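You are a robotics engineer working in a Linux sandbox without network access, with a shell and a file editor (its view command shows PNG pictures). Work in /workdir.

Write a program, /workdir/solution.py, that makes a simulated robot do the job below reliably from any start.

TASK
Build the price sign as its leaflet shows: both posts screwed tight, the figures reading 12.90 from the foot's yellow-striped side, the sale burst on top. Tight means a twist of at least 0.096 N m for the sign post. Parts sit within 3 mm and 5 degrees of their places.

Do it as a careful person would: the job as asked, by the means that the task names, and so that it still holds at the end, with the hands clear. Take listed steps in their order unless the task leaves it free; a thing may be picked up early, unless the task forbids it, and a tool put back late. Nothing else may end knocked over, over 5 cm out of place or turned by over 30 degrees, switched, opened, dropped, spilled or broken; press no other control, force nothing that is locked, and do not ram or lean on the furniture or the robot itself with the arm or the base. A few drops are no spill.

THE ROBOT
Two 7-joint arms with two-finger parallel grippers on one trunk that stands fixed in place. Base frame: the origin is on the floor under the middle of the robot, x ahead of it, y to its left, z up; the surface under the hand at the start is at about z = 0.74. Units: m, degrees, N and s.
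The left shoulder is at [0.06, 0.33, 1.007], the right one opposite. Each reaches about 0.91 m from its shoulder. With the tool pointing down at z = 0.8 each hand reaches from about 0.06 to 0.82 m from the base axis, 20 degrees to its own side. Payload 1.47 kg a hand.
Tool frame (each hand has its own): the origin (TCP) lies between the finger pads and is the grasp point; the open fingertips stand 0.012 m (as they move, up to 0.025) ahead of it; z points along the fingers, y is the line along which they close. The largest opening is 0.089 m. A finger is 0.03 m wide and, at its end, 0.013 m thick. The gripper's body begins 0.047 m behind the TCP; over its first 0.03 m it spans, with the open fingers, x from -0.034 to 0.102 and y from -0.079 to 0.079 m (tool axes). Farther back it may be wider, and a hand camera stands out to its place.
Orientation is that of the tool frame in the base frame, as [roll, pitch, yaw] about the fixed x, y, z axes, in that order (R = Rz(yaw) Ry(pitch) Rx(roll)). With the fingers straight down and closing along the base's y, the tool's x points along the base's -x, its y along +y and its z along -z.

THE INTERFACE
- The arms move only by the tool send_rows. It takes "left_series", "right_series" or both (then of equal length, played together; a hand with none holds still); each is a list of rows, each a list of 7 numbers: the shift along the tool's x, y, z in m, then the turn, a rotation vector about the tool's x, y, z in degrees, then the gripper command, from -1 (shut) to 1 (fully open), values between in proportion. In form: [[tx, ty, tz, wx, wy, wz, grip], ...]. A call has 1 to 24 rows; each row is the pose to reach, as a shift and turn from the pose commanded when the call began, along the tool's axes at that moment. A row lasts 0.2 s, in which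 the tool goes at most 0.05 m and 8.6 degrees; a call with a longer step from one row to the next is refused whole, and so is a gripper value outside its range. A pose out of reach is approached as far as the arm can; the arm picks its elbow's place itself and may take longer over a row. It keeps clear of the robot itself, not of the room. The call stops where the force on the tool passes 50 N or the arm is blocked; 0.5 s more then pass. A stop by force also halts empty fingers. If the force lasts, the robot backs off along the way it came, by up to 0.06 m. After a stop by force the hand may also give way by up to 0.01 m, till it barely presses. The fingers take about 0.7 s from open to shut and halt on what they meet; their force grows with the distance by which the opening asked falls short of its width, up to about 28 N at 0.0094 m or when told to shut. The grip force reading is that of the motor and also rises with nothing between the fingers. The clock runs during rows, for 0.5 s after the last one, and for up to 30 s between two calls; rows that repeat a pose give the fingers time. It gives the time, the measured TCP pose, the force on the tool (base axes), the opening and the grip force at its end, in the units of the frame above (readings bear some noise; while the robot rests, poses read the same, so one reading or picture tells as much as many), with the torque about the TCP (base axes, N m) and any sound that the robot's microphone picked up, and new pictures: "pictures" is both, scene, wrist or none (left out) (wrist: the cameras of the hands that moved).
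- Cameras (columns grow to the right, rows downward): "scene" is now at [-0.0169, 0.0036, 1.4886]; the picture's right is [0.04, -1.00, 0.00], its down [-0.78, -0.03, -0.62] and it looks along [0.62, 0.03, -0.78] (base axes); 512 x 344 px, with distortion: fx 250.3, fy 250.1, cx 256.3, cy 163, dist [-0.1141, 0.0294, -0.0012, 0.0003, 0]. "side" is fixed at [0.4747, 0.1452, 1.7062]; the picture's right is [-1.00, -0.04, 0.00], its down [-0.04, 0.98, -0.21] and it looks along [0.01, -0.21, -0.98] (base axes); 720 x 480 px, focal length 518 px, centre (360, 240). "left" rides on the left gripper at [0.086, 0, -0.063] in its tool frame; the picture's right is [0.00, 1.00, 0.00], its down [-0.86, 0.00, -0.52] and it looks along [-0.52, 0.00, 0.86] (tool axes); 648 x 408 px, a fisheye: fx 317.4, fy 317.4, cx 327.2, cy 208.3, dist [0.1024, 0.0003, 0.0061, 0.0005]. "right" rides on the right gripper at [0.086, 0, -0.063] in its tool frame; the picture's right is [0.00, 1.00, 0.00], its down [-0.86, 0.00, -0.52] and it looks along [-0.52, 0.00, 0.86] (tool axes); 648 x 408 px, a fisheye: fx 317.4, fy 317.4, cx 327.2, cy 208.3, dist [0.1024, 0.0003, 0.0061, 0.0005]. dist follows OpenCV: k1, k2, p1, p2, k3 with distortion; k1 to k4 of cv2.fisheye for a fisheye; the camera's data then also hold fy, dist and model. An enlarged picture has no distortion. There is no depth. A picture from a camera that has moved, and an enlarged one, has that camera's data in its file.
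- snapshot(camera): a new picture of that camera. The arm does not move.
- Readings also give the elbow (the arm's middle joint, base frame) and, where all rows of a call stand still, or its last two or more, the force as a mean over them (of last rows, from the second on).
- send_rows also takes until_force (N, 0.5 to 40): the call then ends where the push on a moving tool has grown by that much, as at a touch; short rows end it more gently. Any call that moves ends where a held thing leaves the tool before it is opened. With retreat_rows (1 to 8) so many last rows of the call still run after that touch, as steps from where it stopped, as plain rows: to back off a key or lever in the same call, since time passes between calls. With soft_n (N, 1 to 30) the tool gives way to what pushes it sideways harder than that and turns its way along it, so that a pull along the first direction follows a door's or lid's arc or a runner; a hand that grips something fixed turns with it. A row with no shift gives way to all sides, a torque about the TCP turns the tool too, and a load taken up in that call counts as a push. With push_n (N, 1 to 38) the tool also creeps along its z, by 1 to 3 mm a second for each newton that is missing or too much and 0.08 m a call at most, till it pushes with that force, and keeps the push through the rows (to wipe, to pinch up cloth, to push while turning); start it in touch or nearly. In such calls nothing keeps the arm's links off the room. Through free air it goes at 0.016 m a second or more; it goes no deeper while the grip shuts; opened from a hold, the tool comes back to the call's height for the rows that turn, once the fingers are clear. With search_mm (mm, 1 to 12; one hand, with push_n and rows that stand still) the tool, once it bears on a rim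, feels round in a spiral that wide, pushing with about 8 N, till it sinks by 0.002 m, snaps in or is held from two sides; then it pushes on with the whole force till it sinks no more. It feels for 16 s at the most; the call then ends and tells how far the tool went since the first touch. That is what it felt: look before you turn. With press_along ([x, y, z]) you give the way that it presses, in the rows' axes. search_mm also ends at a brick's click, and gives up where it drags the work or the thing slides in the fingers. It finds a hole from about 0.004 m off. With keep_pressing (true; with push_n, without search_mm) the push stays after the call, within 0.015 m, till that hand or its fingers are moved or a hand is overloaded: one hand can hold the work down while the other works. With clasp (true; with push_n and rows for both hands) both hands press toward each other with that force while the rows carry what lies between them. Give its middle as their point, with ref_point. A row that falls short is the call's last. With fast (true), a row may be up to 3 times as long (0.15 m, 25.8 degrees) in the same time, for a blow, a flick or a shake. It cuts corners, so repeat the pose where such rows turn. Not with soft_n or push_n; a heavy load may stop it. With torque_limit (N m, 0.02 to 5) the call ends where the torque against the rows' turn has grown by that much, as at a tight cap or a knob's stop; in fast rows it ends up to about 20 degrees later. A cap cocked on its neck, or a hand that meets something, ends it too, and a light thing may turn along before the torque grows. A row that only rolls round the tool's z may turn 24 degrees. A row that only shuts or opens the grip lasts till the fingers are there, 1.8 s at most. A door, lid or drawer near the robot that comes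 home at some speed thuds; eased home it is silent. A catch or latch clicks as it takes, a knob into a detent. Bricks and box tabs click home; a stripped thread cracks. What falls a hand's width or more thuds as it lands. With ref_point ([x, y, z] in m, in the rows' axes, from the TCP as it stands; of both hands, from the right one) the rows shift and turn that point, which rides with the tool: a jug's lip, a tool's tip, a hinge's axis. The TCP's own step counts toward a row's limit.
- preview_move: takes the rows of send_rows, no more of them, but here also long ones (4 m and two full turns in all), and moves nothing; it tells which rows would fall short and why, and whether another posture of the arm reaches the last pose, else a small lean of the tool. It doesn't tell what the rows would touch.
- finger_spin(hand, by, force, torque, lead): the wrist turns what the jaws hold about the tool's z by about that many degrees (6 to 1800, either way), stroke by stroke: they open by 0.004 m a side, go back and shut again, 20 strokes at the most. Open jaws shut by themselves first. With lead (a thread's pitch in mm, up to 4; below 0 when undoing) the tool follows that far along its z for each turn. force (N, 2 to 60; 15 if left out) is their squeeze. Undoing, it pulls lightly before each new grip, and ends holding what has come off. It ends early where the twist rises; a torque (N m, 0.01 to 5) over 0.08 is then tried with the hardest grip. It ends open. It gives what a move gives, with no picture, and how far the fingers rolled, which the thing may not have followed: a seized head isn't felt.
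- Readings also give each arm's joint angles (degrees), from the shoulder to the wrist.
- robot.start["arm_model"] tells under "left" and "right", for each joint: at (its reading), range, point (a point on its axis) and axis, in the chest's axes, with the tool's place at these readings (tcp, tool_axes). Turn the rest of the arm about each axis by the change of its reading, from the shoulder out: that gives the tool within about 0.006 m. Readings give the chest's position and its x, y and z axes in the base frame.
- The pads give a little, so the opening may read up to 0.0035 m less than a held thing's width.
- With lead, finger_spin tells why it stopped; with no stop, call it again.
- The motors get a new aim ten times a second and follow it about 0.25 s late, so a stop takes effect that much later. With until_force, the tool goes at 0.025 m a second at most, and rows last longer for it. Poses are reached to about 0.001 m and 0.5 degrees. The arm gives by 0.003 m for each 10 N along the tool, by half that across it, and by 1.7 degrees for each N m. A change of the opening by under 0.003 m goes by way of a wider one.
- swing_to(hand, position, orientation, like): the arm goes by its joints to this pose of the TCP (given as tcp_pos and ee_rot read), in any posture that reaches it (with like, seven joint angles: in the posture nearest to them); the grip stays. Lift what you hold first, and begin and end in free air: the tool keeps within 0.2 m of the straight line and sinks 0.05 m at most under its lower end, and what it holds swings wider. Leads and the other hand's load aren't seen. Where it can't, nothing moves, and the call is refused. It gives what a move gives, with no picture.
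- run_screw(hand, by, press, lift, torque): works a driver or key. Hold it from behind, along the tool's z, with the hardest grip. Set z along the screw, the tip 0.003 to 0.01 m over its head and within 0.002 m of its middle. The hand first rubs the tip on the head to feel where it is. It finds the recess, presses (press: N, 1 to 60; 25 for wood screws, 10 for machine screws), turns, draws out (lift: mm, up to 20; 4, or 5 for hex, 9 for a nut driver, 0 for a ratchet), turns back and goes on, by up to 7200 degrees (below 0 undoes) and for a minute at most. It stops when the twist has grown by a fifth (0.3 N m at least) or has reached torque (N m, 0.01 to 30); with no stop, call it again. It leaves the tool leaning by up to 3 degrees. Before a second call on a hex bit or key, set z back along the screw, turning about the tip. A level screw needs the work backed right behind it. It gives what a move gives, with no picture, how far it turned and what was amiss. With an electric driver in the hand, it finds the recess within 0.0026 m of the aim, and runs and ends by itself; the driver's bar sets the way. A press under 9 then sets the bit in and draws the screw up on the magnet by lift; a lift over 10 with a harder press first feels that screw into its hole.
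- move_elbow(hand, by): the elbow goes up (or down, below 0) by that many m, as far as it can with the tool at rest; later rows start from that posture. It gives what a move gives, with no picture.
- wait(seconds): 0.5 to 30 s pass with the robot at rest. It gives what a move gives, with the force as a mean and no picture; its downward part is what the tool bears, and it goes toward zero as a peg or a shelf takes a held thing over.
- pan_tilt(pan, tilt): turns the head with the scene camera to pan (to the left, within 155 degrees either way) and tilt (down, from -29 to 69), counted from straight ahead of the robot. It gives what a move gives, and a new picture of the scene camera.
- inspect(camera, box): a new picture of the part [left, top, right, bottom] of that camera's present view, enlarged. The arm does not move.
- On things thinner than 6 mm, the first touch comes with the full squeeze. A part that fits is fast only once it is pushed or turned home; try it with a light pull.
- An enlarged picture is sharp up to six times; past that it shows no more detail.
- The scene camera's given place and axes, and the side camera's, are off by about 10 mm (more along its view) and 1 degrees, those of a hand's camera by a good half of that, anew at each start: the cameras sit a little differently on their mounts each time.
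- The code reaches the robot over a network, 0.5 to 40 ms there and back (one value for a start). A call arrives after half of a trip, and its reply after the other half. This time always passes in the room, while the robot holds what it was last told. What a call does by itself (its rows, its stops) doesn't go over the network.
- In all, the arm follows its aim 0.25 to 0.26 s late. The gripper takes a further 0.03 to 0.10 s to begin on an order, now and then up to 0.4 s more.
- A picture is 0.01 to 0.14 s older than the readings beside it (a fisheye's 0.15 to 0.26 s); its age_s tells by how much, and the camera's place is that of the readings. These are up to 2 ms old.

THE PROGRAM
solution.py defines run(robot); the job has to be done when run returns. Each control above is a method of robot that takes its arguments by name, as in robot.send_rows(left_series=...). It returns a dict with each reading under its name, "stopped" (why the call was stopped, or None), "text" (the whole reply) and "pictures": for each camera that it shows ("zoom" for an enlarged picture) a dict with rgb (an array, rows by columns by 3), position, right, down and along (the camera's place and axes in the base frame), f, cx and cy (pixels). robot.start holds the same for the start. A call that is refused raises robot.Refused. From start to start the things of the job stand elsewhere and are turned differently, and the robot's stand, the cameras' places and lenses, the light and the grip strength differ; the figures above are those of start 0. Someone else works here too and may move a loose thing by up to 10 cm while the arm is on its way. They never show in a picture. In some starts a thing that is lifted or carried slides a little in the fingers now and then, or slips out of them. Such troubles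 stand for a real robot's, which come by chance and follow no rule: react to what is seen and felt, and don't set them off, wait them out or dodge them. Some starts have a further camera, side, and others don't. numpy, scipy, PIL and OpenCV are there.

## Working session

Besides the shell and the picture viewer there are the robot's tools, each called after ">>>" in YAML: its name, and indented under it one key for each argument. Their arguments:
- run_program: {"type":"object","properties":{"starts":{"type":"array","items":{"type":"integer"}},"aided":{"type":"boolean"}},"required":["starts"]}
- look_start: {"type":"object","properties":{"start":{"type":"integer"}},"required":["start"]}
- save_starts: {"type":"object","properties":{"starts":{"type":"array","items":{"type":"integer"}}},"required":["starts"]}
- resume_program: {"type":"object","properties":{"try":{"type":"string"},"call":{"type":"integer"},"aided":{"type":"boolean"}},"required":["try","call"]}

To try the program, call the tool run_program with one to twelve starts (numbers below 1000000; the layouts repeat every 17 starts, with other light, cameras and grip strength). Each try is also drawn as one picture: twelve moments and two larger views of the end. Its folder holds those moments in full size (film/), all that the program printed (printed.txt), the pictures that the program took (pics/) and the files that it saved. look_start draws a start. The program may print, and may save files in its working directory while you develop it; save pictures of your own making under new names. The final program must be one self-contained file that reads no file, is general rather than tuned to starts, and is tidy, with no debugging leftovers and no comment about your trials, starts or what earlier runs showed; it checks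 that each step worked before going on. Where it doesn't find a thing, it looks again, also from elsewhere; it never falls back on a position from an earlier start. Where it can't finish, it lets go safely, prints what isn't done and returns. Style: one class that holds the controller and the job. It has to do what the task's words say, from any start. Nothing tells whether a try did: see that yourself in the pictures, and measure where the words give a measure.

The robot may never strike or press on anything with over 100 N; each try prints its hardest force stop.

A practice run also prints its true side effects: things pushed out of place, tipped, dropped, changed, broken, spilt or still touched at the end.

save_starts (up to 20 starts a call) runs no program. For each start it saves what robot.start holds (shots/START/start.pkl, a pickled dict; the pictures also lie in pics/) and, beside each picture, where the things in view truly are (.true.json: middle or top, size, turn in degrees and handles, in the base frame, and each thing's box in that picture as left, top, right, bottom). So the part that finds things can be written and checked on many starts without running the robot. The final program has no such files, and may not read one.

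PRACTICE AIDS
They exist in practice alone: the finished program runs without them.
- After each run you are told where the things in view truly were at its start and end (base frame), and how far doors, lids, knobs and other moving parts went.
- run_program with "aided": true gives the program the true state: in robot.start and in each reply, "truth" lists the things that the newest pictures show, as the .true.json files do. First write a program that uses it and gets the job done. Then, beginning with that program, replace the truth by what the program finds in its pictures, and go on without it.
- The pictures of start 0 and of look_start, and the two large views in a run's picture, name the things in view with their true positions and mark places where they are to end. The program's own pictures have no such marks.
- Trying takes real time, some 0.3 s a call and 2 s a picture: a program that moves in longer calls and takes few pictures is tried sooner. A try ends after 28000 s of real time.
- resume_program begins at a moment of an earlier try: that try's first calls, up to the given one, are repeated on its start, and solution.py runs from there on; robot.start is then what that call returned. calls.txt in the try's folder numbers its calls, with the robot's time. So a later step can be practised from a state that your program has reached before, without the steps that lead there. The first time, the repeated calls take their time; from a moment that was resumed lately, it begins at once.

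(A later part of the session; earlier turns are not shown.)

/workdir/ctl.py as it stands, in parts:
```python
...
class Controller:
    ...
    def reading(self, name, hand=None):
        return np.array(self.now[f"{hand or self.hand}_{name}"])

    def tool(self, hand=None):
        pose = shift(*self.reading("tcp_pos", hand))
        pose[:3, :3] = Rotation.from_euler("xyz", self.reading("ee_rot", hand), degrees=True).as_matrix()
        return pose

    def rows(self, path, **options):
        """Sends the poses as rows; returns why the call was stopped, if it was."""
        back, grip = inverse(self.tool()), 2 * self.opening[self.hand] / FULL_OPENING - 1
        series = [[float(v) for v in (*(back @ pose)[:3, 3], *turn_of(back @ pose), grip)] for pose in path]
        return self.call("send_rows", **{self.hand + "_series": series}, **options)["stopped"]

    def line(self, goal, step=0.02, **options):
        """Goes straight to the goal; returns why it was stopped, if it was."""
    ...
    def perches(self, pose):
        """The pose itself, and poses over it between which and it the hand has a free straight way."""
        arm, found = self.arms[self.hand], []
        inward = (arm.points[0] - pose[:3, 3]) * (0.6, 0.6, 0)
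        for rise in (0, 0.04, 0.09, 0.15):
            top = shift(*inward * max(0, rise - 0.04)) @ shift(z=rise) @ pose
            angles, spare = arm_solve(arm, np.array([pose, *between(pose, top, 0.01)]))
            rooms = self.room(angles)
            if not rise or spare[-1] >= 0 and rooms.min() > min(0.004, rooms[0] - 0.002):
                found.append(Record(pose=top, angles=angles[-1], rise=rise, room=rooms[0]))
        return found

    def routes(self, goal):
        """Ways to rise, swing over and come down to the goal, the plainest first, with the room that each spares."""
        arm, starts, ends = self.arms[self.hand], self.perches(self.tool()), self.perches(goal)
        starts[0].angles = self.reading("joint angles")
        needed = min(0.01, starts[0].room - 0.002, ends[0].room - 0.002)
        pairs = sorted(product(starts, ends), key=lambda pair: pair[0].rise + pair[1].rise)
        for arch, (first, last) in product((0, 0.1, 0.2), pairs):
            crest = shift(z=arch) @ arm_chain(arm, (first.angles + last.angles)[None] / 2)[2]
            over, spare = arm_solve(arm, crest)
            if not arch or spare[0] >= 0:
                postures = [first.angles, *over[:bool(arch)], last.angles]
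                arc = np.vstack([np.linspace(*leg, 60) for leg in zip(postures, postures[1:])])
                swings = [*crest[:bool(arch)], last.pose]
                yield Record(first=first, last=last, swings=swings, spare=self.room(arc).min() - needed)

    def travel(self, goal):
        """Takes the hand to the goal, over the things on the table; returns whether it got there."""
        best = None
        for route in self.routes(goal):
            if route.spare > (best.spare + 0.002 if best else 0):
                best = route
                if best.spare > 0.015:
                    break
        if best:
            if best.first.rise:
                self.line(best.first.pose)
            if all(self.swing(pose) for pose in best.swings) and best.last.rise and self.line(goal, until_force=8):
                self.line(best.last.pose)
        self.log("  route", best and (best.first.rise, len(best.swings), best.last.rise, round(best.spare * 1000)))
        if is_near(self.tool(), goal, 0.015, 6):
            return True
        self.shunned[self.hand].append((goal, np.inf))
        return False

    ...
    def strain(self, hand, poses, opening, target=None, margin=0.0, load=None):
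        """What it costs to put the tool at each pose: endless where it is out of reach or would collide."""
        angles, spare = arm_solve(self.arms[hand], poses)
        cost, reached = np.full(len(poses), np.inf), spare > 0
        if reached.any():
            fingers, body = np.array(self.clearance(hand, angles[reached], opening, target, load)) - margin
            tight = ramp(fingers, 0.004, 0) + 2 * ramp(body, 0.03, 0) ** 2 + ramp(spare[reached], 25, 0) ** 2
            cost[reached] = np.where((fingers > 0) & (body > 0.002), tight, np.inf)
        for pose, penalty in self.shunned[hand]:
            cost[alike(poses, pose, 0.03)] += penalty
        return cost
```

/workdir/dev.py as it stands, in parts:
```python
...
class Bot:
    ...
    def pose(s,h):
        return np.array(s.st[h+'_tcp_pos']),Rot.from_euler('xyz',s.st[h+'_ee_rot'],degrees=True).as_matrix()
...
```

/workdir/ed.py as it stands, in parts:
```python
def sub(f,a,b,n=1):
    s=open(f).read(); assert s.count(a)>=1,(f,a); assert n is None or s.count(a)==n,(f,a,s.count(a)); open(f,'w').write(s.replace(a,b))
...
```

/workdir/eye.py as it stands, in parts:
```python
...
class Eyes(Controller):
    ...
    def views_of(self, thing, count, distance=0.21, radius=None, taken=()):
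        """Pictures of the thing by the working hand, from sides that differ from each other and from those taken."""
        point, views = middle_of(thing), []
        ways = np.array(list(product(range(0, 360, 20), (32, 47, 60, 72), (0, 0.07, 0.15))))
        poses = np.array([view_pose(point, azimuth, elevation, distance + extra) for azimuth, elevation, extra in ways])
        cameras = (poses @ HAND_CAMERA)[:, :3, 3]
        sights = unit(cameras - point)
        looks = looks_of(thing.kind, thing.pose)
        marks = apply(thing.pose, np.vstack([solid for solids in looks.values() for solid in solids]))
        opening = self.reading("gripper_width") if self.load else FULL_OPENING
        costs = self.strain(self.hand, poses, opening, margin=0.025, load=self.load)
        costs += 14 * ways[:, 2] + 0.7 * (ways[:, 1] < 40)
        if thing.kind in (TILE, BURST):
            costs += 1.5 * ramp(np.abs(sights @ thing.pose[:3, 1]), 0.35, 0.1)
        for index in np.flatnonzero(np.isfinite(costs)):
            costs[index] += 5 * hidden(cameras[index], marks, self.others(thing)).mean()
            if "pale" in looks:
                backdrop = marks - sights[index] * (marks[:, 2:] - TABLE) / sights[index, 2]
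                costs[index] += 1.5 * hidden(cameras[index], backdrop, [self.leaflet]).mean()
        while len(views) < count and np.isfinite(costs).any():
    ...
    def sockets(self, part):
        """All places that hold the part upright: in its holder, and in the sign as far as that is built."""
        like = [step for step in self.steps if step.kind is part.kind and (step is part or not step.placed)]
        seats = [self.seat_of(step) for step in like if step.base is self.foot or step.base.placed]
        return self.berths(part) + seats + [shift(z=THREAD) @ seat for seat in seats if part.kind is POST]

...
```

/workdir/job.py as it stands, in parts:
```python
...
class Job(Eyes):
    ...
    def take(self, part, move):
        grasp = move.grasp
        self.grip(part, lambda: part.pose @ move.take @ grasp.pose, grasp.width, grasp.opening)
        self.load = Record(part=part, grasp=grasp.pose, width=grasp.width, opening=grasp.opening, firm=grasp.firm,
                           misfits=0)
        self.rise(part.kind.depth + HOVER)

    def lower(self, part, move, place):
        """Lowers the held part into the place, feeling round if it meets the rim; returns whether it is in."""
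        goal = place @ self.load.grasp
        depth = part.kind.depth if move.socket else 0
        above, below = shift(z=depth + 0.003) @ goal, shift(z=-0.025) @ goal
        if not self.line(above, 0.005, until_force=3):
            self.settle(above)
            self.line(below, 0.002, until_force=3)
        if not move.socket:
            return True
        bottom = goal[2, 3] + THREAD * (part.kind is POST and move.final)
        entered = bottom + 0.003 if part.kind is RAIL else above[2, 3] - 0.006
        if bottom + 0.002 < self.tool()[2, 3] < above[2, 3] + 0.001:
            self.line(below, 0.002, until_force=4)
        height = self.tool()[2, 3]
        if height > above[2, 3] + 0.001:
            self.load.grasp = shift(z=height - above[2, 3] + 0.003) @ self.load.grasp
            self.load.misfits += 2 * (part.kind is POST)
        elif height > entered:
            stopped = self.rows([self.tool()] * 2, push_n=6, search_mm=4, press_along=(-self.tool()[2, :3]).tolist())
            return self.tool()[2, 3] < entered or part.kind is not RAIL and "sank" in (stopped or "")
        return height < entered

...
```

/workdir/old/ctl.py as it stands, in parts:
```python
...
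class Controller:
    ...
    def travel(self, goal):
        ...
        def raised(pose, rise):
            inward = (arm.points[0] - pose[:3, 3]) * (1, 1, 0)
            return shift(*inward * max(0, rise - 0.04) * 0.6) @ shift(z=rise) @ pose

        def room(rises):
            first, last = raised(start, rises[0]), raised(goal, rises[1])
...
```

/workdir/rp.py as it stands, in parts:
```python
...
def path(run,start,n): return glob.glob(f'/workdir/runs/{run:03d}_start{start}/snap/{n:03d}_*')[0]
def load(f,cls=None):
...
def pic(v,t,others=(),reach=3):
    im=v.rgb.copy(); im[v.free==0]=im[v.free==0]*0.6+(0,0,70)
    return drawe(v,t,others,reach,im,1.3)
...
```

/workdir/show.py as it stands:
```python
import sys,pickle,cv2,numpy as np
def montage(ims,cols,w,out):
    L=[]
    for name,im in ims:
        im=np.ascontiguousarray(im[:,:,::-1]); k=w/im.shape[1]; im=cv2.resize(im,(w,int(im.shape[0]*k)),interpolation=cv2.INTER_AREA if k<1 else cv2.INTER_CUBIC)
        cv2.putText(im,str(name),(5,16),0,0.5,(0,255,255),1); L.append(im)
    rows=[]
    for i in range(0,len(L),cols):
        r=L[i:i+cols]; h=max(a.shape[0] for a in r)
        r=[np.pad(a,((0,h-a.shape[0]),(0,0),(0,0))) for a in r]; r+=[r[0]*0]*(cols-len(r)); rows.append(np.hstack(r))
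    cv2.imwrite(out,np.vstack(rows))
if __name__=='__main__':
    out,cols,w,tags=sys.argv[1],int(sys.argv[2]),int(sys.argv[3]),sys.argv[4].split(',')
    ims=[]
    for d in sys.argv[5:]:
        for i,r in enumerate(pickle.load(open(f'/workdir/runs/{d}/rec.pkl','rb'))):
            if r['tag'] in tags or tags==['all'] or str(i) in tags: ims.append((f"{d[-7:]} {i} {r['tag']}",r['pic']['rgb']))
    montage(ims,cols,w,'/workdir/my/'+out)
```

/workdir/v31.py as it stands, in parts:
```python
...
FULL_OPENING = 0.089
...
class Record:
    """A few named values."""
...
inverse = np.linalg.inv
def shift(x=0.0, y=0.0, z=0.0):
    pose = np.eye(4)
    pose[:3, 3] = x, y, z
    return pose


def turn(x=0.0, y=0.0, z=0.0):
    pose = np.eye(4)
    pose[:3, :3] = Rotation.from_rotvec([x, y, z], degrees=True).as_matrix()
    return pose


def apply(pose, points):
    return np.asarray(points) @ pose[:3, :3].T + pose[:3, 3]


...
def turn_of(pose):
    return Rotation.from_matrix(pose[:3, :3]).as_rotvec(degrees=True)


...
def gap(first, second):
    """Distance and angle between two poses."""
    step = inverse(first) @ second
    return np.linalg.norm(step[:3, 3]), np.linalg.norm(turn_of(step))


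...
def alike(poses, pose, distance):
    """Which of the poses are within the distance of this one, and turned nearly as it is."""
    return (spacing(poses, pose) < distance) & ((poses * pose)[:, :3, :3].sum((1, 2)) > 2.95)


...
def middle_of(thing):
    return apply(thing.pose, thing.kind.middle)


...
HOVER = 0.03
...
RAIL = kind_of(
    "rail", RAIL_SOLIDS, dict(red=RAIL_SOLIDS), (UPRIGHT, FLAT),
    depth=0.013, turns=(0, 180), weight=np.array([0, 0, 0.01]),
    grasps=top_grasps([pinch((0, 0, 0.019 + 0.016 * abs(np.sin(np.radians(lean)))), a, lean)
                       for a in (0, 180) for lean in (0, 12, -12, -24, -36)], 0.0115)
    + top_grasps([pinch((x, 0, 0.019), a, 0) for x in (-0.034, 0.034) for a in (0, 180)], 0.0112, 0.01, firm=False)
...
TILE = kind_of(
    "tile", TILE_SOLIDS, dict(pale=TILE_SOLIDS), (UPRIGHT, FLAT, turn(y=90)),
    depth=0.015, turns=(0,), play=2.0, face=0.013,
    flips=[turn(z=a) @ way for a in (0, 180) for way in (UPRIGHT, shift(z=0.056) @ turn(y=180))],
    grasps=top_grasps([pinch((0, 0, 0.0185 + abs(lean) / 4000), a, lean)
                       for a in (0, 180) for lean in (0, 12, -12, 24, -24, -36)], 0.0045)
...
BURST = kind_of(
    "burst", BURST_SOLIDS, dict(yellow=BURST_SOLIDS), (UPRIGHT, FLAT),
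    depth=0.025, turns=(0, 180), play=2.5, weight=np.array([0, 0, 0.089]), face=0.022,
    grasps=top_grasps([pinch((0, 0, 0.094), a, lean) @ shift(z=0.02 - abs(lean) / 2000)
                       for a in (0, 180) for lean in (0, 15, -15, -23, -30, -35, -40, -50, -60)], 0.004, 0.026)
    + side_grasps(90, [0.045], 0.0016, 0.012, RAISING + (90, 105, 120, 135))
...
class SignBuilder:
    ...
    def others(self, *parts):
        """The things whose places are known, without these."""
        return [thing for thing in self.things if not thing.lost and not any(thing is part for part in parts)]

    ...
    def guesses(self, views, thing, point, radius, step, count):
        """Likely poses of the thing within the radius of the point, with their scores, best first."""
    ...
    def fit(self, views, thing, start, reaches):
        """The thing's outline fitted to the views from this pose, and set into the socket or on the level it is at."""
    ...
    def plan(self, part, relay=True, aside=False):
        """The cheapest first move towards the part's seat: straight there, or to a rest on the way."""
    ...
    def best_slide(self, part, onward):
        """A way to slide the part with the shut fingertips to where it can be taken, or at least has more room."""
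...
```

```bash
cd /workdir && ls runs/031_start1010 && cat pm.py rp.py feas.py t11.py lg.sh jg.sh ed.py && ls my | tail -20 && sed -n 1,5p runs/031_start1010/calls.txt | cut -c1-200
```

```text
calls.txt
film
film.png
pics
printed.txt
solution.py
"""montage of a run's pictures: pm.py dir first last cols w out"""
import sys,glob,cv2,os
from show import montage
d,a,b,cols,w,out=sys.argv[1:7]
fs=sorted(glob.glob(f'/workdir/runs/{d}/pics/*_zoom.png'),key=lambda f:int(os.path.basename(f).split('_')[0]))
n=lambda f:int(os.path.basename(f).split('_')[0])
montage([(n(f),cv2.imread(f)[:,:,::-1]) for f in fs if int(a)<=n(f)<=int(b)],int(cols),int(w),'/workdir/my/'+out)
"""replay of saved vision inputs"""
import sys; sys.path.insert(0,'/workdir')
from devjob import *
import geo,glob
from show import montage
from dv import drawe
KINDS={v.name:v for v in vars(geo).values() if isinstance(v,Record) and hasattr(v,'solids')}
def path(run,start,n): return glob.glob(f'/workdir/runs/{run:03d}_start{start}/snap/{n:03d}_*')[0]
def load(f,cls=None):
    d=pickle.load(open(f,'rb')); j=object.__new__(cls or Job); j.__dict__.update(d['state'])
    for t in j.things+[d['thing']]: t.kind=KINDS[t.kind.name]
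    vs=[]
    for v in d['views']:
        rgb=cv2.imdecode(v.jpg,1); vs.append(Record(rgb=rgb,tints=tints(rgb),free=cv2.imdecode(v.free,0),camera=v.camera,f=v.f,centre=v.centre))
    j.shunned=getattr(j,'shunned',{h:[] for h in HANDS})
    j.fresh=d['state'].get('fresh')
    return j,d['thing'],vs
def pic(v,t,others=(),reach=3):
    im=v.rgb.copy(); im[v.free==0]=im[v.free==0]*0.6+(0,0,70)
    return drawe(v,t,others,reach,im,1.3)
if __name__=='__main__':
    out,cols,w=sys.argv[1],int(sys.argv[2]),int(sys.argv[3]); ims=[]
    for a in sys.argv[4:]:
        r,s,ns=a.split(':')
        for n in ns.split(','):
            f=path(int(r),int(s),int(n)); j,t,vs=load(f)
            if 'gauge' in f: t=Record(kind=t.kind,pose=j.tool()@inverse(j.load.grasp))
            ims+=[(f'{s}:{n}',pic(v,t,j.others(t))) for v in vs]
    montage(ims,cols,w,'/workdir/my/'+out)
from rp import *
import re,sys
class J(Job):
    def bare(s,p):
        l=apply(inverse(s.rack.pose),p); sg=np.sign(apply(inverse(s.rack.pose),s.foot.pose[:3,3])[1])
        sx=np.sign(apply(inverse(s.rack.pose),s.stand.pose[:3,3])[0])
        r=(l[...,1]*sg>-0.085)&(l[...,0]*sx<0.3)&(l[...,0]*sx>-0.3)
        return r&(s.outside(p)<.068)
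def states(kind):
    for d in sorted(glob.glob('/workdir/runs/029_*')):
        if '016_start45' in d or '016_start38' in d: continue
        seen=set()
        for f in sorted(glob.glob(d+f'/snap/*exam_{kind}*')):
            j,t,_=load(f,J)
            k=[i for i,p in enumerate(j.steps) if p is t]
            if not k or k[0] in seen or j.load or t.lost: continue
            seen.add(k[0]); yield f,j,t
def fallen(j,t,rng):
    a=t.pose[:3,3]; b=j.seat_of(t)[:3,3]
    for _ in range(200):
        u=rng.choice([0,rng.uniform(),1],p=[.45,.35,.2]); c=a+(b-a)*u+rng.normal(0,.035,3)
        att=t.kind.attitudes[1]@turn(z=rng.choice([0,180]) if t.kind is not POST else 0)
        for h in (0,.016):
            p=shift(c[0],c[1],TABLE+h+.0002)@turn(z=rng.uniform(0,360))@att
            pts=np.vstack([np.array(list(product(*(np.linspace(l,hh,4) for l,hh in zip(*bx))))) for bx in t.kind.boxes])
            if h and j.distances(apply(p,t.kind.middle[None]*(1,1,1))*(1,1,0)+(0,0,TABLE+.01),[x for x in j.things if x is not j.foot],table=False)[0]>0: continue
            if j.distances(apply(p,pts),[t],table=False).min()>0.0001 and j.bare(apply(p,pts)).all(): return p
if __name__=='__main__':
  rng=np.random.default_rng(int(sys.argv[2])); out=[]
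  for f,j,t in states(sys.argv[1]):
    home=t.pose
    for k in range(int(sys.argv[3])):
        t.pose=home; p=fallen(j,t,rng); t.pose=p; t0=time.time(); m=j.plan(t)
        out.append(m.cost)
        if np.isinf(m.cost):
            tk=np.isfinite(j.grasp_costs(t,[p],t.kind.grasps)).sum()
            print(f.split('/')[-3],nm(t),'takes',tk,'foot frame',(inverse(j.foot.pose)@p@np.r_[t.kind.middle,1])[:3]*1000,'rack',(inverse(j.rack.pose)@p@np.r_[t.kind.middle,1])[:3]*1000,'%.1fs'%(time.time()-t0),flush=True)
  out=np.array(out); print(sys.argv[1],len(out),'inf',np.isinf(out).mean(),'two relays',(np.isfinite(out)&(out>22)).mean(),'last %.1fs'%(time.time()-t0))
from feas import *
j,t,vs=load(path(32,1010,22),J)
# tile 1 fallen beside the foot's end
t.pose=shift(.588,.211,TABLE)@turn(z=-59)@TILE.attitudes[1]
m=j.plan(t); print('plan',m.cost)
s=j.best_slide(t,m.onward); print(s and (s.hand,s.way*1000,s.behind,pz(s.press),np.degrees(np.arccos(-s.press[2,2]))))
print([ (apply(p,TILE.middle)*1000).round() for p in j.slides(t)])
j,t,vs=load(path(30,96,30),J)
m=j.plan(t); print(m.hand,m.cost)
j.hand=m.hand; j.load=Record(part=t,grasp=m.grasp.pose,width=.0045,opening=.02,firm=True,misfits=0); j.opening[j.hand]=0
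start=shift(z=.045)@t.pose@m.grasp.pose; goal=shift(z=.045)@m.goal@m.grasp.pose
a=arm_solve(j.arms[j.hand],start[None])[0][0]
j.now[j.hand+'_tcp_pos']=start[:3,3]; j.now[j.hand+'_ee_rot']=Rotation.from_matrix(start[:3,:3]).as_euler('xyz',degrees=True); j.now[j.hand+'_joint angles']=a
for r in j.routes(goal): print(r.first.rise,len(r.swings),r.last.rise,round(r.spare*1000,1))
#!/bin/bash
# lg.sh run start [from-pattern]
sed -e 's/; the commanded pose is now the measured one//' -e 's/ z\[-\?0.0, -\?0.0, 1.0\]//' -e 's/ tilt 0 z\[[^]]*\]//g' -e 's/the \(left\|right\) tool went since the first touch/went/' -e 's/stopped in row [0-9]* (\(left\|right\) hand)//' -e 's/  */ /g' runs/$(printf %03d $1)_start$2/log.txt | grep -v "stops so far[^,]*, the hardest at [0-9]* N.\]$" | grep -v "shut 0\|strokes" | cut -c1-${3:-190}
#!/bin/bash
for s in "${@:2}"; do echo "== $s"; ./lg.sh $1 $s 200 | awk '/DROP/{p=1} p{print} /RESCUED|FAILED/{p=0}' | grep -v "touch\|heard\|conf .* None" | sed -e 's/^[0-9]* c[0-9]* \[[0-9]*\] //' -e 's/\(\.[0-9]\)[0-9]*/\1/g' | cut -c1-165; done
def sub(f,a,b,n=1):
    s=open(f).read(); assert s.count(a)>=1,(f,a); assert n is None or s.count(a)==n,(f,a,s.count(a)); open(f,'w').write(s.replace(a,b))
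def swap(f,start,end,new):
    s=open(f).read(); i=s.index(start); j=s.index(end,i+1) if end else len(s); open(f,'w').write(s[:i]+new+s[j:])
a.png
b.png
f1.txt
m_scene0.png
m_scene1.png
m_side0.png
m_side1.png
1 1.9 s swing_to
2 2.6 s send_rows
3 4.5 s swing_to
4 5.2 s send_rows
5 6.3 s pan_tilt
```

```bash
cd /workdir && mkdir -p old3 && cp geo.py see.py ctl.py eye.py job.py old3/ && ls runs/031_start1010/pics | grep zoom.png | sed 's/_zoom.png//' | tr '\n' ' ' | cut -c1-900; echo; sed -n 225,330p runs/031_start1010/calls.txt | tr '\n' ';' | cut -c1-3000
```

```text
007 009 010 011 012 013 014 015 016 017 018 019 020 021 022 023 024 025 026 027 030 034 037 041 044 048 051 057 061 064 068 071 075 079 084 085 086 087 088 089 090 091 092 093 094 095 096 097 098 099 100 1010 1015 1019 101 102 1040 1045 1049 105 1069 1075 1079 1099 109 1104 1108 1129 112 1134 1138 1157 1162 1166 116 1187 1192 1196 120 1215 1220 1224 1245 124 1250 1254 1274 1279 1283 129 1304 1309 130 1313 1333 1338 1342 135 1362 1368 1372 1392 1397 1401 1421 1426 1430 1451 1456 1460 1480 1485 1489 1509 150 1514 1518 1538 1543 1547 154 1567 1572 1576 157 1597 1602 1606 160 1626 1631 1635 164 1655 1661 1665 1683 1688 1692 1712 1717 1721 1742 1747 1751 1771 1776 1780 1799 1804 1808 1829 182 1834 1838 1858 1863 1867 1887 1892 1896 1917 1922 1926 1946 1951 1955 1974 1979 1983 2002 2007 200 2011 2031 2036 2040 204 2060 2065 2069 207 2089 2094 2099 210 2118 2123 2127 2147 2152 2156 2175 2180 21

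225 429.5 s swing_to;226 430.2 s send_rows;227 430.2 s inspect;228 431.9 s send_rows;229 434.0 s swing_to;230 434.7 s send_rows;231 434.7 s inspect;232 436.0 s send_rows;233 436.9 s send_rows;234 437.8 s send_rows;235 439.9 s send_rows;236 440.8 s send_rows;237 441.7 s send_rows;238 443.0 s send_rows;239 444.7 s send_rows;240 445.9 s swing_to;241 446.6 s send_rows;242 446.6 s inspect;243 446.6 s inspect;244 447.9 s send_rows;245 448.9 s send_rows;246 449.8 s send_rows;247 451.7 s send_rows;248 452.6 s send_rows;249 453.5 s send_rows;250 454.4 s send_rows;251 457.0 s send_rows;252 458.1 s send_rows;253 459.4 s send_rows;254 461.1 s send_rows;255 462.2 s swing_to;256 462.9 s send_rows;257 464.4 s send_rows;258 464.4 s inspect;259 466.9 s swing_to;260 467.6 s send_rows;261 467.6 s inspect;262 469.3 s swing_to;263 470.0 s send_rows;264 470.0 s inspect;265 475.3 s swing_to;266 476.0 s send_rows;267 476.0 s inspect;268 477.7 s send_rows;269 481.1 s swing_to;270 481.8 s send_rows;271 484.1 s send_rows;272 485.4 s send_rows;273 486.3 s send_rows;274 487.2 s send_rows;275 489.1 s send_rows;276 490.4 s send_rows;277 492.1 s send_rows;278 494.4 s swing_to;279 495.8 s send_rows;280 498.1 s send_rows;281 498.1 s inspect;282 498.2 s inspect;283 498.3 s inspect;284 499.3 s send_rows;285 500.2 s send_rows;286 502.1 s send_rows;287 503.0 s send_rows;288 503.9 s send_rows;289 504.8 s send_rows;290 507.4 s send_rows;291 508.5 s send_rows;292 509.6 s send_rows;293 511.3 s send_rows;294 512.8 s send_rows;295 515.0 s swing_to;296 515.7 s send_rows;297 517.2 s send_rows;298 517.2 s inspect;299 521.1 s swing_to;300 521.8 s send_rows;301 521.9 s inspect;302 526.0 s swing_to;303 526.7 s send_rows;304 526.7 s inspect;305 532.3 s swing_to;306 533.0 s send_rows;307 533.0 s inspect;308 534.8 s send_rows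;309 538.2 s swing_to;310 539.0 s send_rows;311 541.3 s send_rows;312 542.6 s send_rows;313 543.5 s send_rows;314 544.4 s send_rows;315 546.3 s send_rows;316 547.2 s send_rows;317 548.1 s send_rows;318 549.2 s send_rows;319 550.9 s send_rows;320 553.4 s swing_to;321 554.8 s send_rows;322 557.1 s send_rows;323 557.1 s inspect;324 557.2 s inspect;325 557.2 s inspect;326 558.7 s send_rows;327 559.6 s send_rows;328 561.5 s send_rows;329 562.4 s send_rows;330 563.3 s send_rows;
```

```bash
cd /workdir && python pm.py 031_start1010 235 420 6 300 a.png; ls runs/031_start1010/pics | grep zoom.png | sed 's/_zoom.png//' | sort -n | sed -n 55,110p | tr '\n' ' '
```

```text
109 112 116 120 124 129 130 135 150 154 157 160 164 182 200 204 207 210 228 246 249 252 255 260 271 272 288 291 294 297 312 313 314 330 333 336 339 356 357 358 374 377 381 385 390 393 396 399 403 406 409 412 429 430 431 444 
```

View /workdir/my/a.png

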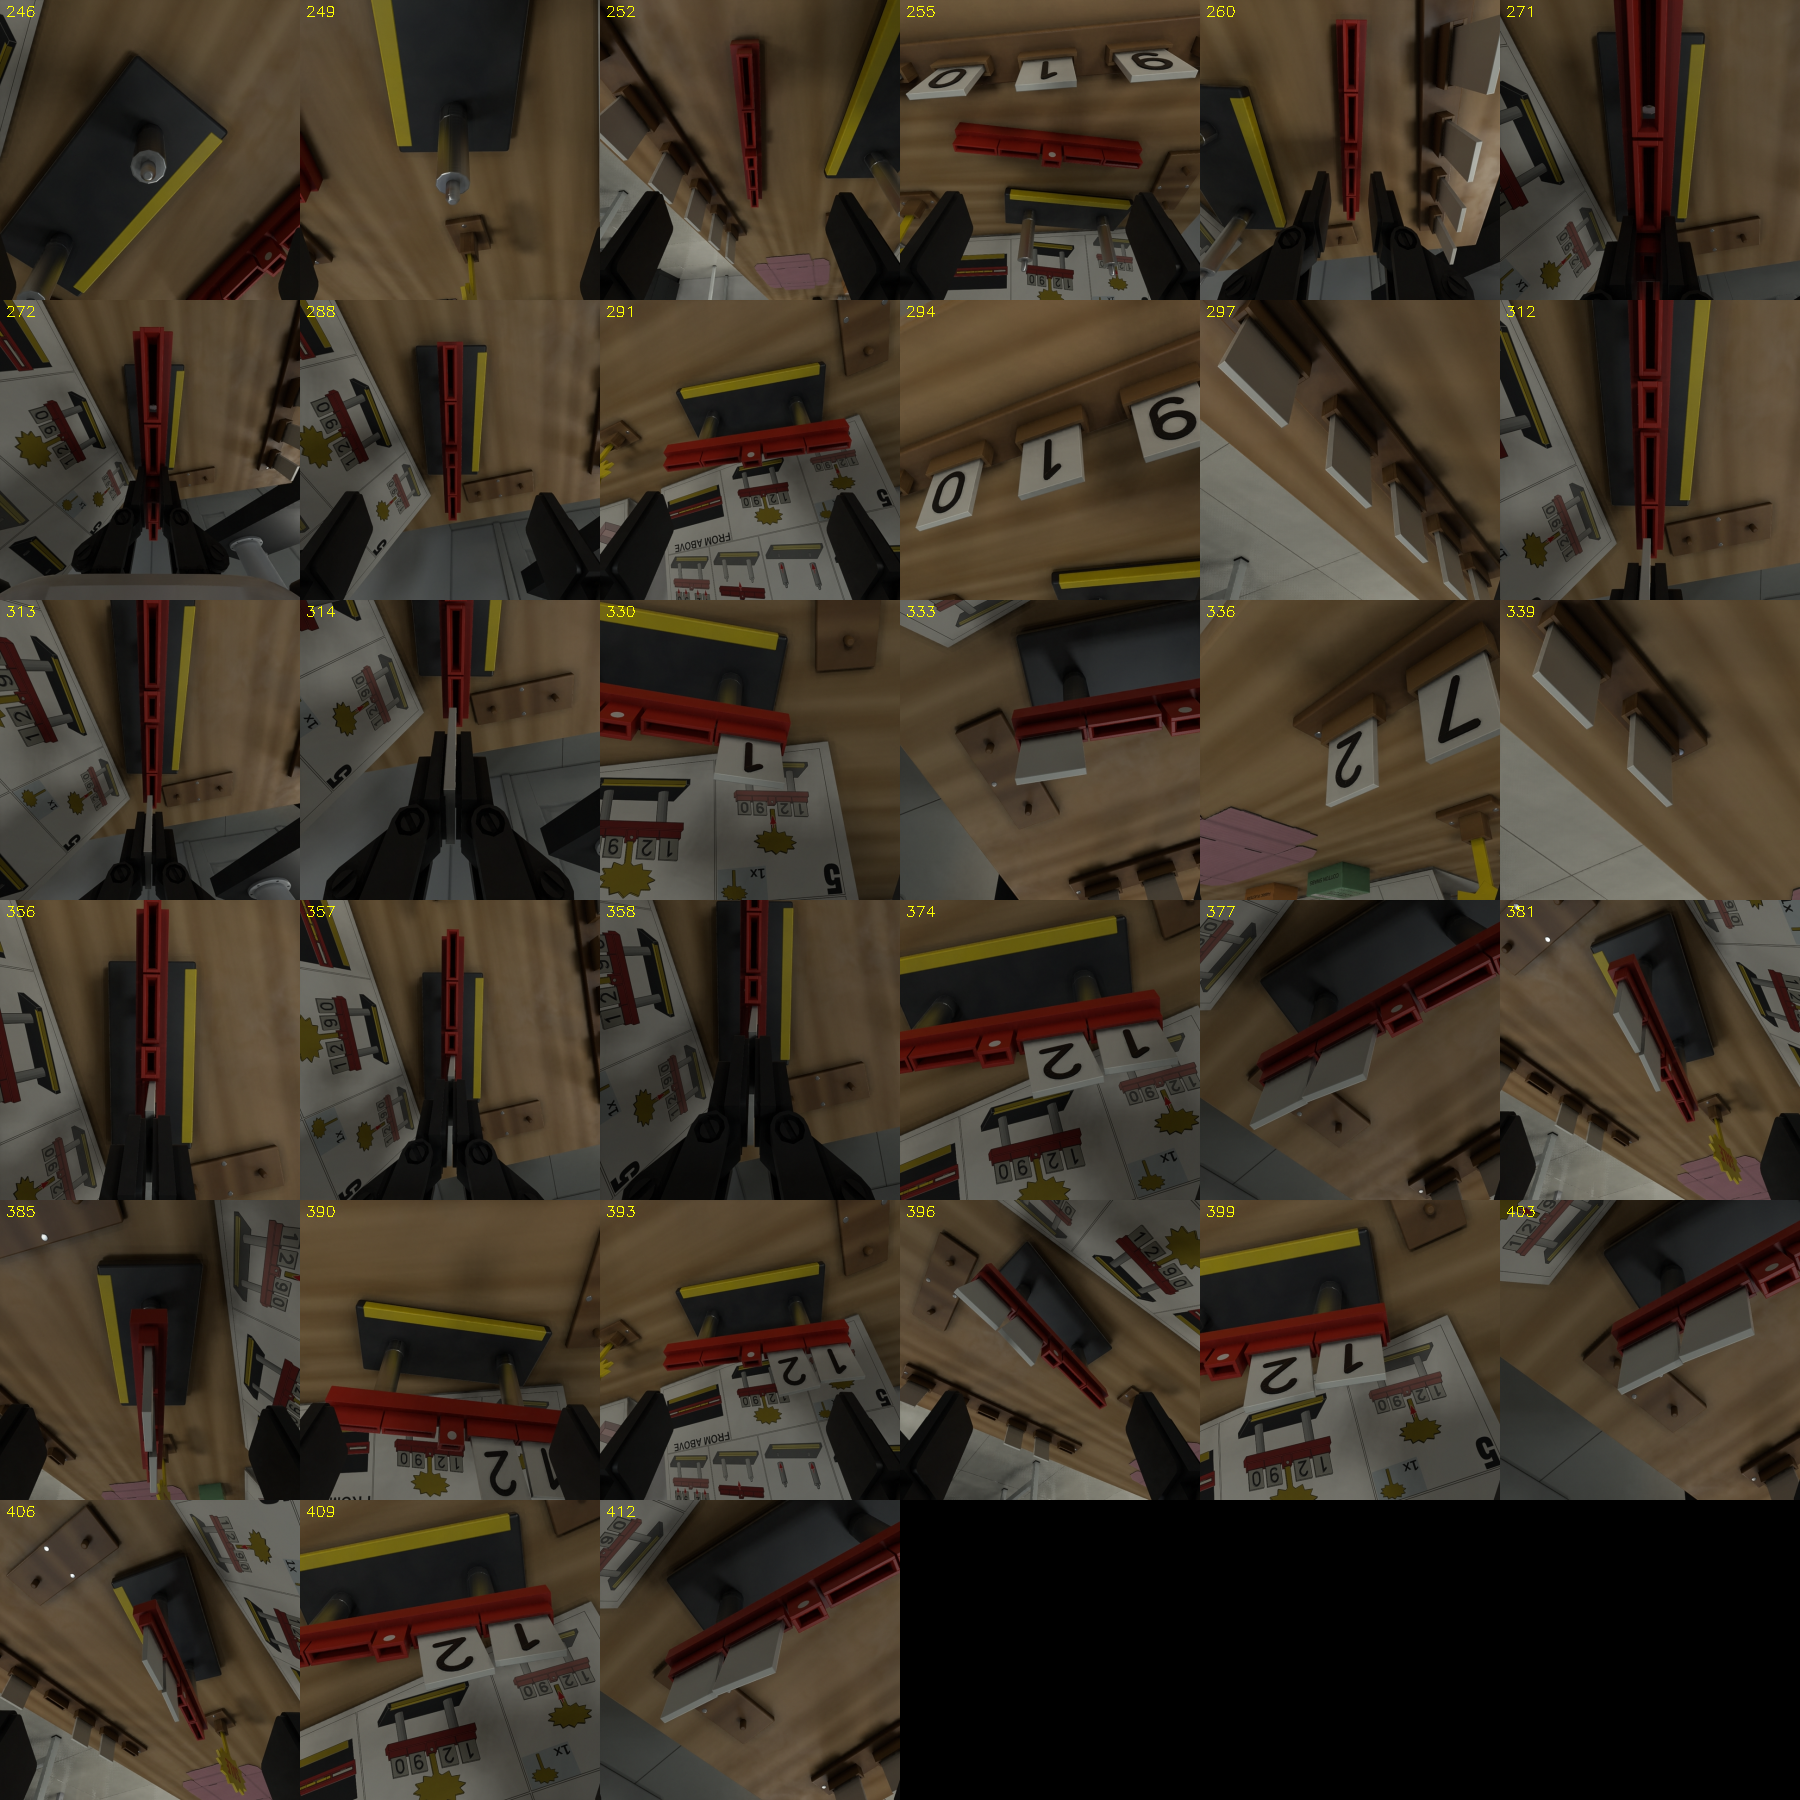

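```bash
cd /workdir && cat > e1.py <<'EOF'
from ed import *
# F1, F6
sub('job.py','''        self.load = Record(part=part, grasp=grasp.pose, width=grasp.width, opening=grasp.opening, firm=grasp.firm,
                           misfits=0)
        self.rise(part.kind.depth + HOVER)
''','''        self.load = Record(part=part, grasp=grasp.pose, first=grasp.pose, width=grasp.width, opening=grasp.opening,
                           firm=grasp.firm, misfits=0)
        if part.kind in (TILE, BURST):
            self.straighten(part)
        self.rise(part.kind.depth + HOVER)

    def straighten(self, part):
        """Sets the held part straight if it is cocked in a socket, where it would jam when pulled."""
        for place, flip in product(self.sockets(part), part.kind.flips):
            step = inverse(place) @ part.pose @ flip
            inside = np.hypot(*step[:2, 3]) < 0.01 and -0.005 < step[2, 3] < part.kind.depth
            if inside and 4 < np.linalg.norm(turn_of(step)) < 40:
                self.line(shift(z=max(0, step[2, 3])) @ place @ flip @ self.load.grasp, 0.002)
                self.log("  STRAIGHTENED", step[:3, 3] * 1000, turn_of(step), self.reading("wrist_force"))
''')
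sub('job.py','''        elif height > entered:
            stopped = self.rows([self.tool()] * 2, push_n=6, search_mm=4, press_along=(-self.tool()[2, :3]).tolist())
            return self.tool()[2, 3] < entered or part.kind is not RAIL and "sank" in (stopped or "")
''','''        elif height > entered or unsure:
            stopped = self.rows([self.tool()] * 2, push_n=6, search_mm=4, press_along=(-self.tool()[2, :3]).tolist())
            sank = part.kind is not RAIL and "sank" in (stopped or "")
            return sank or self.tool()[2, 3] < entered - 0.006 * unsure
''')
sub('job.py','''        height = self.tool()[2, 3]
        if height > above''','''        height = self.tool()[2, 3]
        unsure = part.kind in (TILE, BURST) and gap(self.load.grasp, self.load.first)[0] > 0.008
        if height > above''')
# F4
sub('ctl.py','self.shunned[self.hand].append((goal, np.inf))','self.shunned[self.hand].append((goal, 10))')
sub('ctl.py','''            cost[alike(poses, pose, 0.03)] += penalty
        return cost''','''            cost[alike(poses, pose, 0.03)] += penalty
        return np.where(cost < 20, cost, np.inf)''')
# F3
sub('ctl.py','''        inward = (arm.points[0] - pose[:3, 3]) * (0.6, 0.6, 0)
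        for rise in (0, 0.04, 0.09, 0.15):
            top = shift(*inward * max(0, rise - 0.04)) @ shift(z=rise) @ pose
''','''        inward = (arm.points[0] - pose[:3, 3]) * (1, 1, 0)
        for rise, share in ((0, 0), (0.04, 0), (0.09, 0.03), (0.15, 0.066), (0.06, 0.15)):
            top = shift(*inward * share) @ shift(z=rise) @ pose
''')
sub('ctl.py','''found.append(Record(pose=top, angles=angles[-1], rise=rise, room=rooms[0]))''','''found.append(Record(pose=top, angles=angles[-1], way=gap(pose, top)[0], room=rooms[0]))''')
sub('ctl.py','pair[0].rise + pair[1].rise','pair[0].way + pair[1].way')
sub('ctl.py','if best.first.rise:','if best.first.way:')
sub('ctl.py','and best.last.rise and','and best.last.way and')
sub('ctl.py','(best.first.rise, len(best.swings), best.last.rise,','(round(best.first.way, 2), len(best.swings), round(best.last.way, 2),')
# F5
sub('eye.py','''        opening = self.reading("gripper_width") if self.load else FULL_OPENING
        costs = self.strain(self.hand, poses, opening, margin=0.025, load=self.load)
''','''        openings = [self.reading("gripper_width")] + [FULL_OPENING] * (not self.load)
        costs = np.max([self.strain(self.hand, poses, width, margin=0.025, load=self.load) for width in openings], 0)
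''')
EOF
PYTHONPATH=. python e1.py && sed -i 's/r.first.rise/r.first.way/; s/r.last.rise/r.last.way/' t11.py && python t11.py | tail -40
```

```text
plan inf
('left', array([24.148, -6.47 ,  0.   ]), True, '[543.1 222.5 771.1] yaw 0.0 z[0.57, 0.0, -0.82]', np.float64(34.999999999999986))
[array([603., 211., 742.]), array([584., 225., 742.]), array([580., 224., 742.]), array([573., 237., 742.]), array([602., 207., 742.])]
right 2.089233660341495
1.2412670766236366e-16 1 0.0 -9.7
0.040000000000000056 1 0.0 -9.3
0.09185888371385609 1 0.0 -6.3
0.10977869979597046 1 0.0 -6.3
1.2412670766236366e-16 1 0.12278680575689842 8.0
0.15535824362753925 1 0.0 -6.3
0.040000000000000056 1 0.12278680575689842 34.1
0.09185888371385609 1 0.12278680575689842 73.4
0.10977869979597046 1 0.12278680575689842 65.2
0.15535824362753925 1 0.12278680575689842 101.8
1.2412670766236366e-16 2 0.0 -6.3
0.040000000000000056 2 0.0 -6.3
0.09185888371385609 2 0.0 -6.3
0.10977869979597046 2 0.0 -6.3
1.2412670766236366e-16 2 0.12278680575689842 22.7
0.15535824362753925 2 0.0 -6.1
0.040000000000000056 2 0.12278680575689842 36.2
0.09185888371385609 2 0.12278680575689842 76.4
0.10977869979597046 2 0.12278680575689842 83.0
0.15535824362753925 2 0.12278680575689842 105.6
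1.2412670766236366e-16 2 0.12278680575689842 23.7
0.040000000000000056 2 0.12278680575689842 36.2
0.09185888371385609 2 0.12278680575689842 76.4
0.10977869979597046 2 0.12278680575689842 83.0
0.15535824362753925 2 0.12278680575689842 105.6
```

```bash
cd /workdir && cat > e2.py <<'EOF'
from ed import *
sub('ctl.py','way=gap(pose, top)[0], room','detour=rise + share, room')
sub('ctl.py','pair[0].way + pair[1].way','pair[0].detour + pair[1].detour')
sub('ctl.py','best.first.way','best.first.detour',2)
sub('ctl.py','best.last.way','best.last.detour',2)
EOF
PYTHONPATH=. python e2.py && sed -i 's/\.way,len/.detour,len/; s/r.last.way/r.last.detour/' t11.py && python t11.py | tail -25 | head -12; cat runs/*/log.txt | grep -h "first touch\|sank\|spiral\|felt" | sed -e 's/^[0-9]* c[0-9]* \[[0-9]*\] *//' -e 's/-\?[0-9][0-9.]*/N/g' -e 's/left\|right/H/g' | sort | uniq -c | sort -rn | head -20 | cut -c1-330
```

```text
0 1 0 -9.7
0.04 1 0 -9.3
0.12 1 0 -6.3
0 1 0.21 8.0
0.21 1 0 -6.3
0.216 1 0 -6.3
0.04 1 0.21 34.1
0.12 1 0.21 73.4
0.21 1 0.21 65.2
0.216 1 0.21 101.8
0 2 0 -6.3
0.04 2 0 -6.3
     57 ! send_rows ['the H tool went since the first touch: [N, N, N]', 'stopped in row N (H hand): it sank and bears again, or is held from two sides; the commanded pose is now the measured one']
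     23 N   ! send_rows ['the H tool went since the first touch: [N, N, N]', 'stopped in row N (H hand): it sank and bears again, or is held from two sides; the commanded pose is now the measured one']
     18 N   ! send_rows ['the H tool went since the first touch: [N, N, N]']
     16 ! send_rows ['the H tool went since the first touch: [N, N, N]']
```

```bash
cd /workdir && cat > t12.py <<'EOF'
from feas import *
def redo(j,t,views):
    point=middle_of(t); best=j.fit(views[:2],t,t.pose,(24,12,6,3))
    starts=[t.pose,best.pose]+[p for _,p in j.guesses(views,t,point,0.08,0.002,2)[:6]]
    starts+=[p for p in j.sockets(t) if np.linalg.norm(p[:3,3]-point)<.15]
    trials=[j.fit(views,t,s,(36,24,16,10,6,3)) for s in starts]
    best=max(trials,key=lambda x:x.evidence)
    if t.kind is TILE:
        m=shift(*t.kind.middle); tr=j.fit(views,t,best.pose@m@turn(y=90)@inverse(m),(36,24,16,10,6,3)); print('   rotated',round(tr.share,2),round(tr.evidence),'vs',round(best.share,2),round(best.evidence))
        best=max((best,tr),key=lambda x:x.evidence)
    return best
if len(sys.argv)>1:
    w=turn(y=68); BURST.attitudes.append(shift(*-apply(w,BURST.middle)[:2],-apply(w,BURST.corners)[:,2].min())@w)
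ims=[]
for r,s,n in ((30,88,63),(30,88,65),(30,92,58),(30,92,59),(30,95,60),(30,87,41)):
    j,t,vs=load(path(r,s,n),J); t0=time.time(); b=redo(j,t,vs)
    print(r,s,n,nm(t),len(vs),'share %.2f ev %.0f'%(b.share,b.evidence),pz(b.pose),Dev.vs(j,t,b.pose),'%.0fs'%(time.time()-t0))
    ims+=[(f'{s}:{n}',pic(v,b,j.others(t))) for v in vs[:3]]
    t.pose=b.pose; t.lost=False; m=j.plan(t); print('   plan',m.cost, 'slide', np.isinf(m.cost) and bool(j.best_slide(t,m.onward)))
montage(ims,6,300,'/workdir/my/a.png')
EOF
python t12.py; python t12.py 1
```

```text
30 88 63 burst 3 share 0.07 ev -49 [623.3  85.6 742. ] yaw 23.2 z[0.0, 1.0, 0.0] | err [-12.35    5.287 -41.   ] 85.2 tilt 71 z[0.709, 0.857] <<<<< 2s
   plan inf slide True
30 88 65 burst 3 share 0.37 ev 5 [676.9  -1.5 712.8] yaw -70.4 z[0.16, 0.1, 0.98] | err [16.214  0.936 -6.89 ] -8.4 tilt 71 z[0.709, 0.857] <<<<< 2s
   plan 4.035610922832129 slide False
30 92 58 burst 3 share 0.00 ev -14 [708.1  62.1 742. ] yaw -132.4 z[0.0, 1.0, 0.0] | err [-16.533  -0.45  -49.   ] -42.4 tilt 63 z[0.715, 0.868] <<<<< 2s
   plan inf slide False
30 92 59 burst 3 share 0.30 ev -13 [696.2  97.7 736.8] yaw 127.5 z[-0.1, -0.24, 0.97] | err [-12.291   5.273   8.11 ] 37.5 tilt 63 z[0.715, 0.868] <<<<< 2s
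   plan inf slide True
   rotated 0.85 75 vs 0.58 24
30 95 60 tile1 3 share 0.85 ev 75 [571.8  77.4 884.4] yaw 152.8 z[0.88, -0.01, -0.48] | err [-0.19   0.25  -0.131] 179.8 tilt 61 z[0.842, 0.9] 1s
   plan 10.91385494574095 slide False
   rotated 0.35 1 vs 0.54 12
30 87 41 tile2 3 share 0.54 ev 12 [574.3 178.  742.6] yaw 131.4 z[0.27, -0.03, 0.96] | err [  4.348  -2.239 -13.511] 81.4 tilt 23 z[0.757, 0.81] <<<<< 1s
   plan inf slide False
30 88 63 burst 3 share 0.97 ev 216 [643.8  79.6 762.7] yaw -62.3 z[-0.94, 0.06, 0.32] | err [0.012 0.054 0.535] -0.3 tilt 71 z[0.709, 0.857] 3s
   plan 2.136397901707467 slide False
30 88 65 burst 3 share 0.97 ev 183 [643.5  79.7 762.3] yaw -62.2 z[-0.94, 0.06, 0.32] | err [-0.223  0.159  0.169] -0.2 tilt 71 z[0.709, 0.857] 3s
   plan 2.1829760647769394 slide False
30 92 58 burst 3 share 0.30 ev -13 [713.4  61.1 763.2] yaw 122.3 z[-0.92, 0.0, 0.39] | err [ 4.785  5.188 -2.418] 32.3 tilt 63 z[0.715, 0.868] <<<<< 2s
   plan inf slide True
30 92 59 burst 3 share 0.37 ev 7 [715.6  61.5 763. ] yaw 118.9 z[-0.97, -0.04, 0.25] | err [  0.472   4.99  -11.952] 28.9 tilt 63 z[0.715, 0.868] <<<<< 2s
   plan inf slide True
   rotated 0.85 75 vs 0.58 24
30 95 60 tile1 3 share 0.85 ev 75 [571.8  77.4 884.4] yaw 152.8 z[0.88, -0.01, -0.48] | err [-0.19   0.25  -0.131] 179.8 tilt 61 z[0.842, 0.9] 1s
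   plan 10.91385494574095 slide False
   rotated 0.35 1 vs 0.54 12
30 87 41 tile2 3 share 0.54 ev 12 [574.3 178.  742.6] yaw 131.4 z[0.27, -0.03, 0.96] | err [  4.348  -2.239 -13.511] 81.4 tilt 23 z[0.757, 0.81] <<<<< 1s
   plan inf slide False
```

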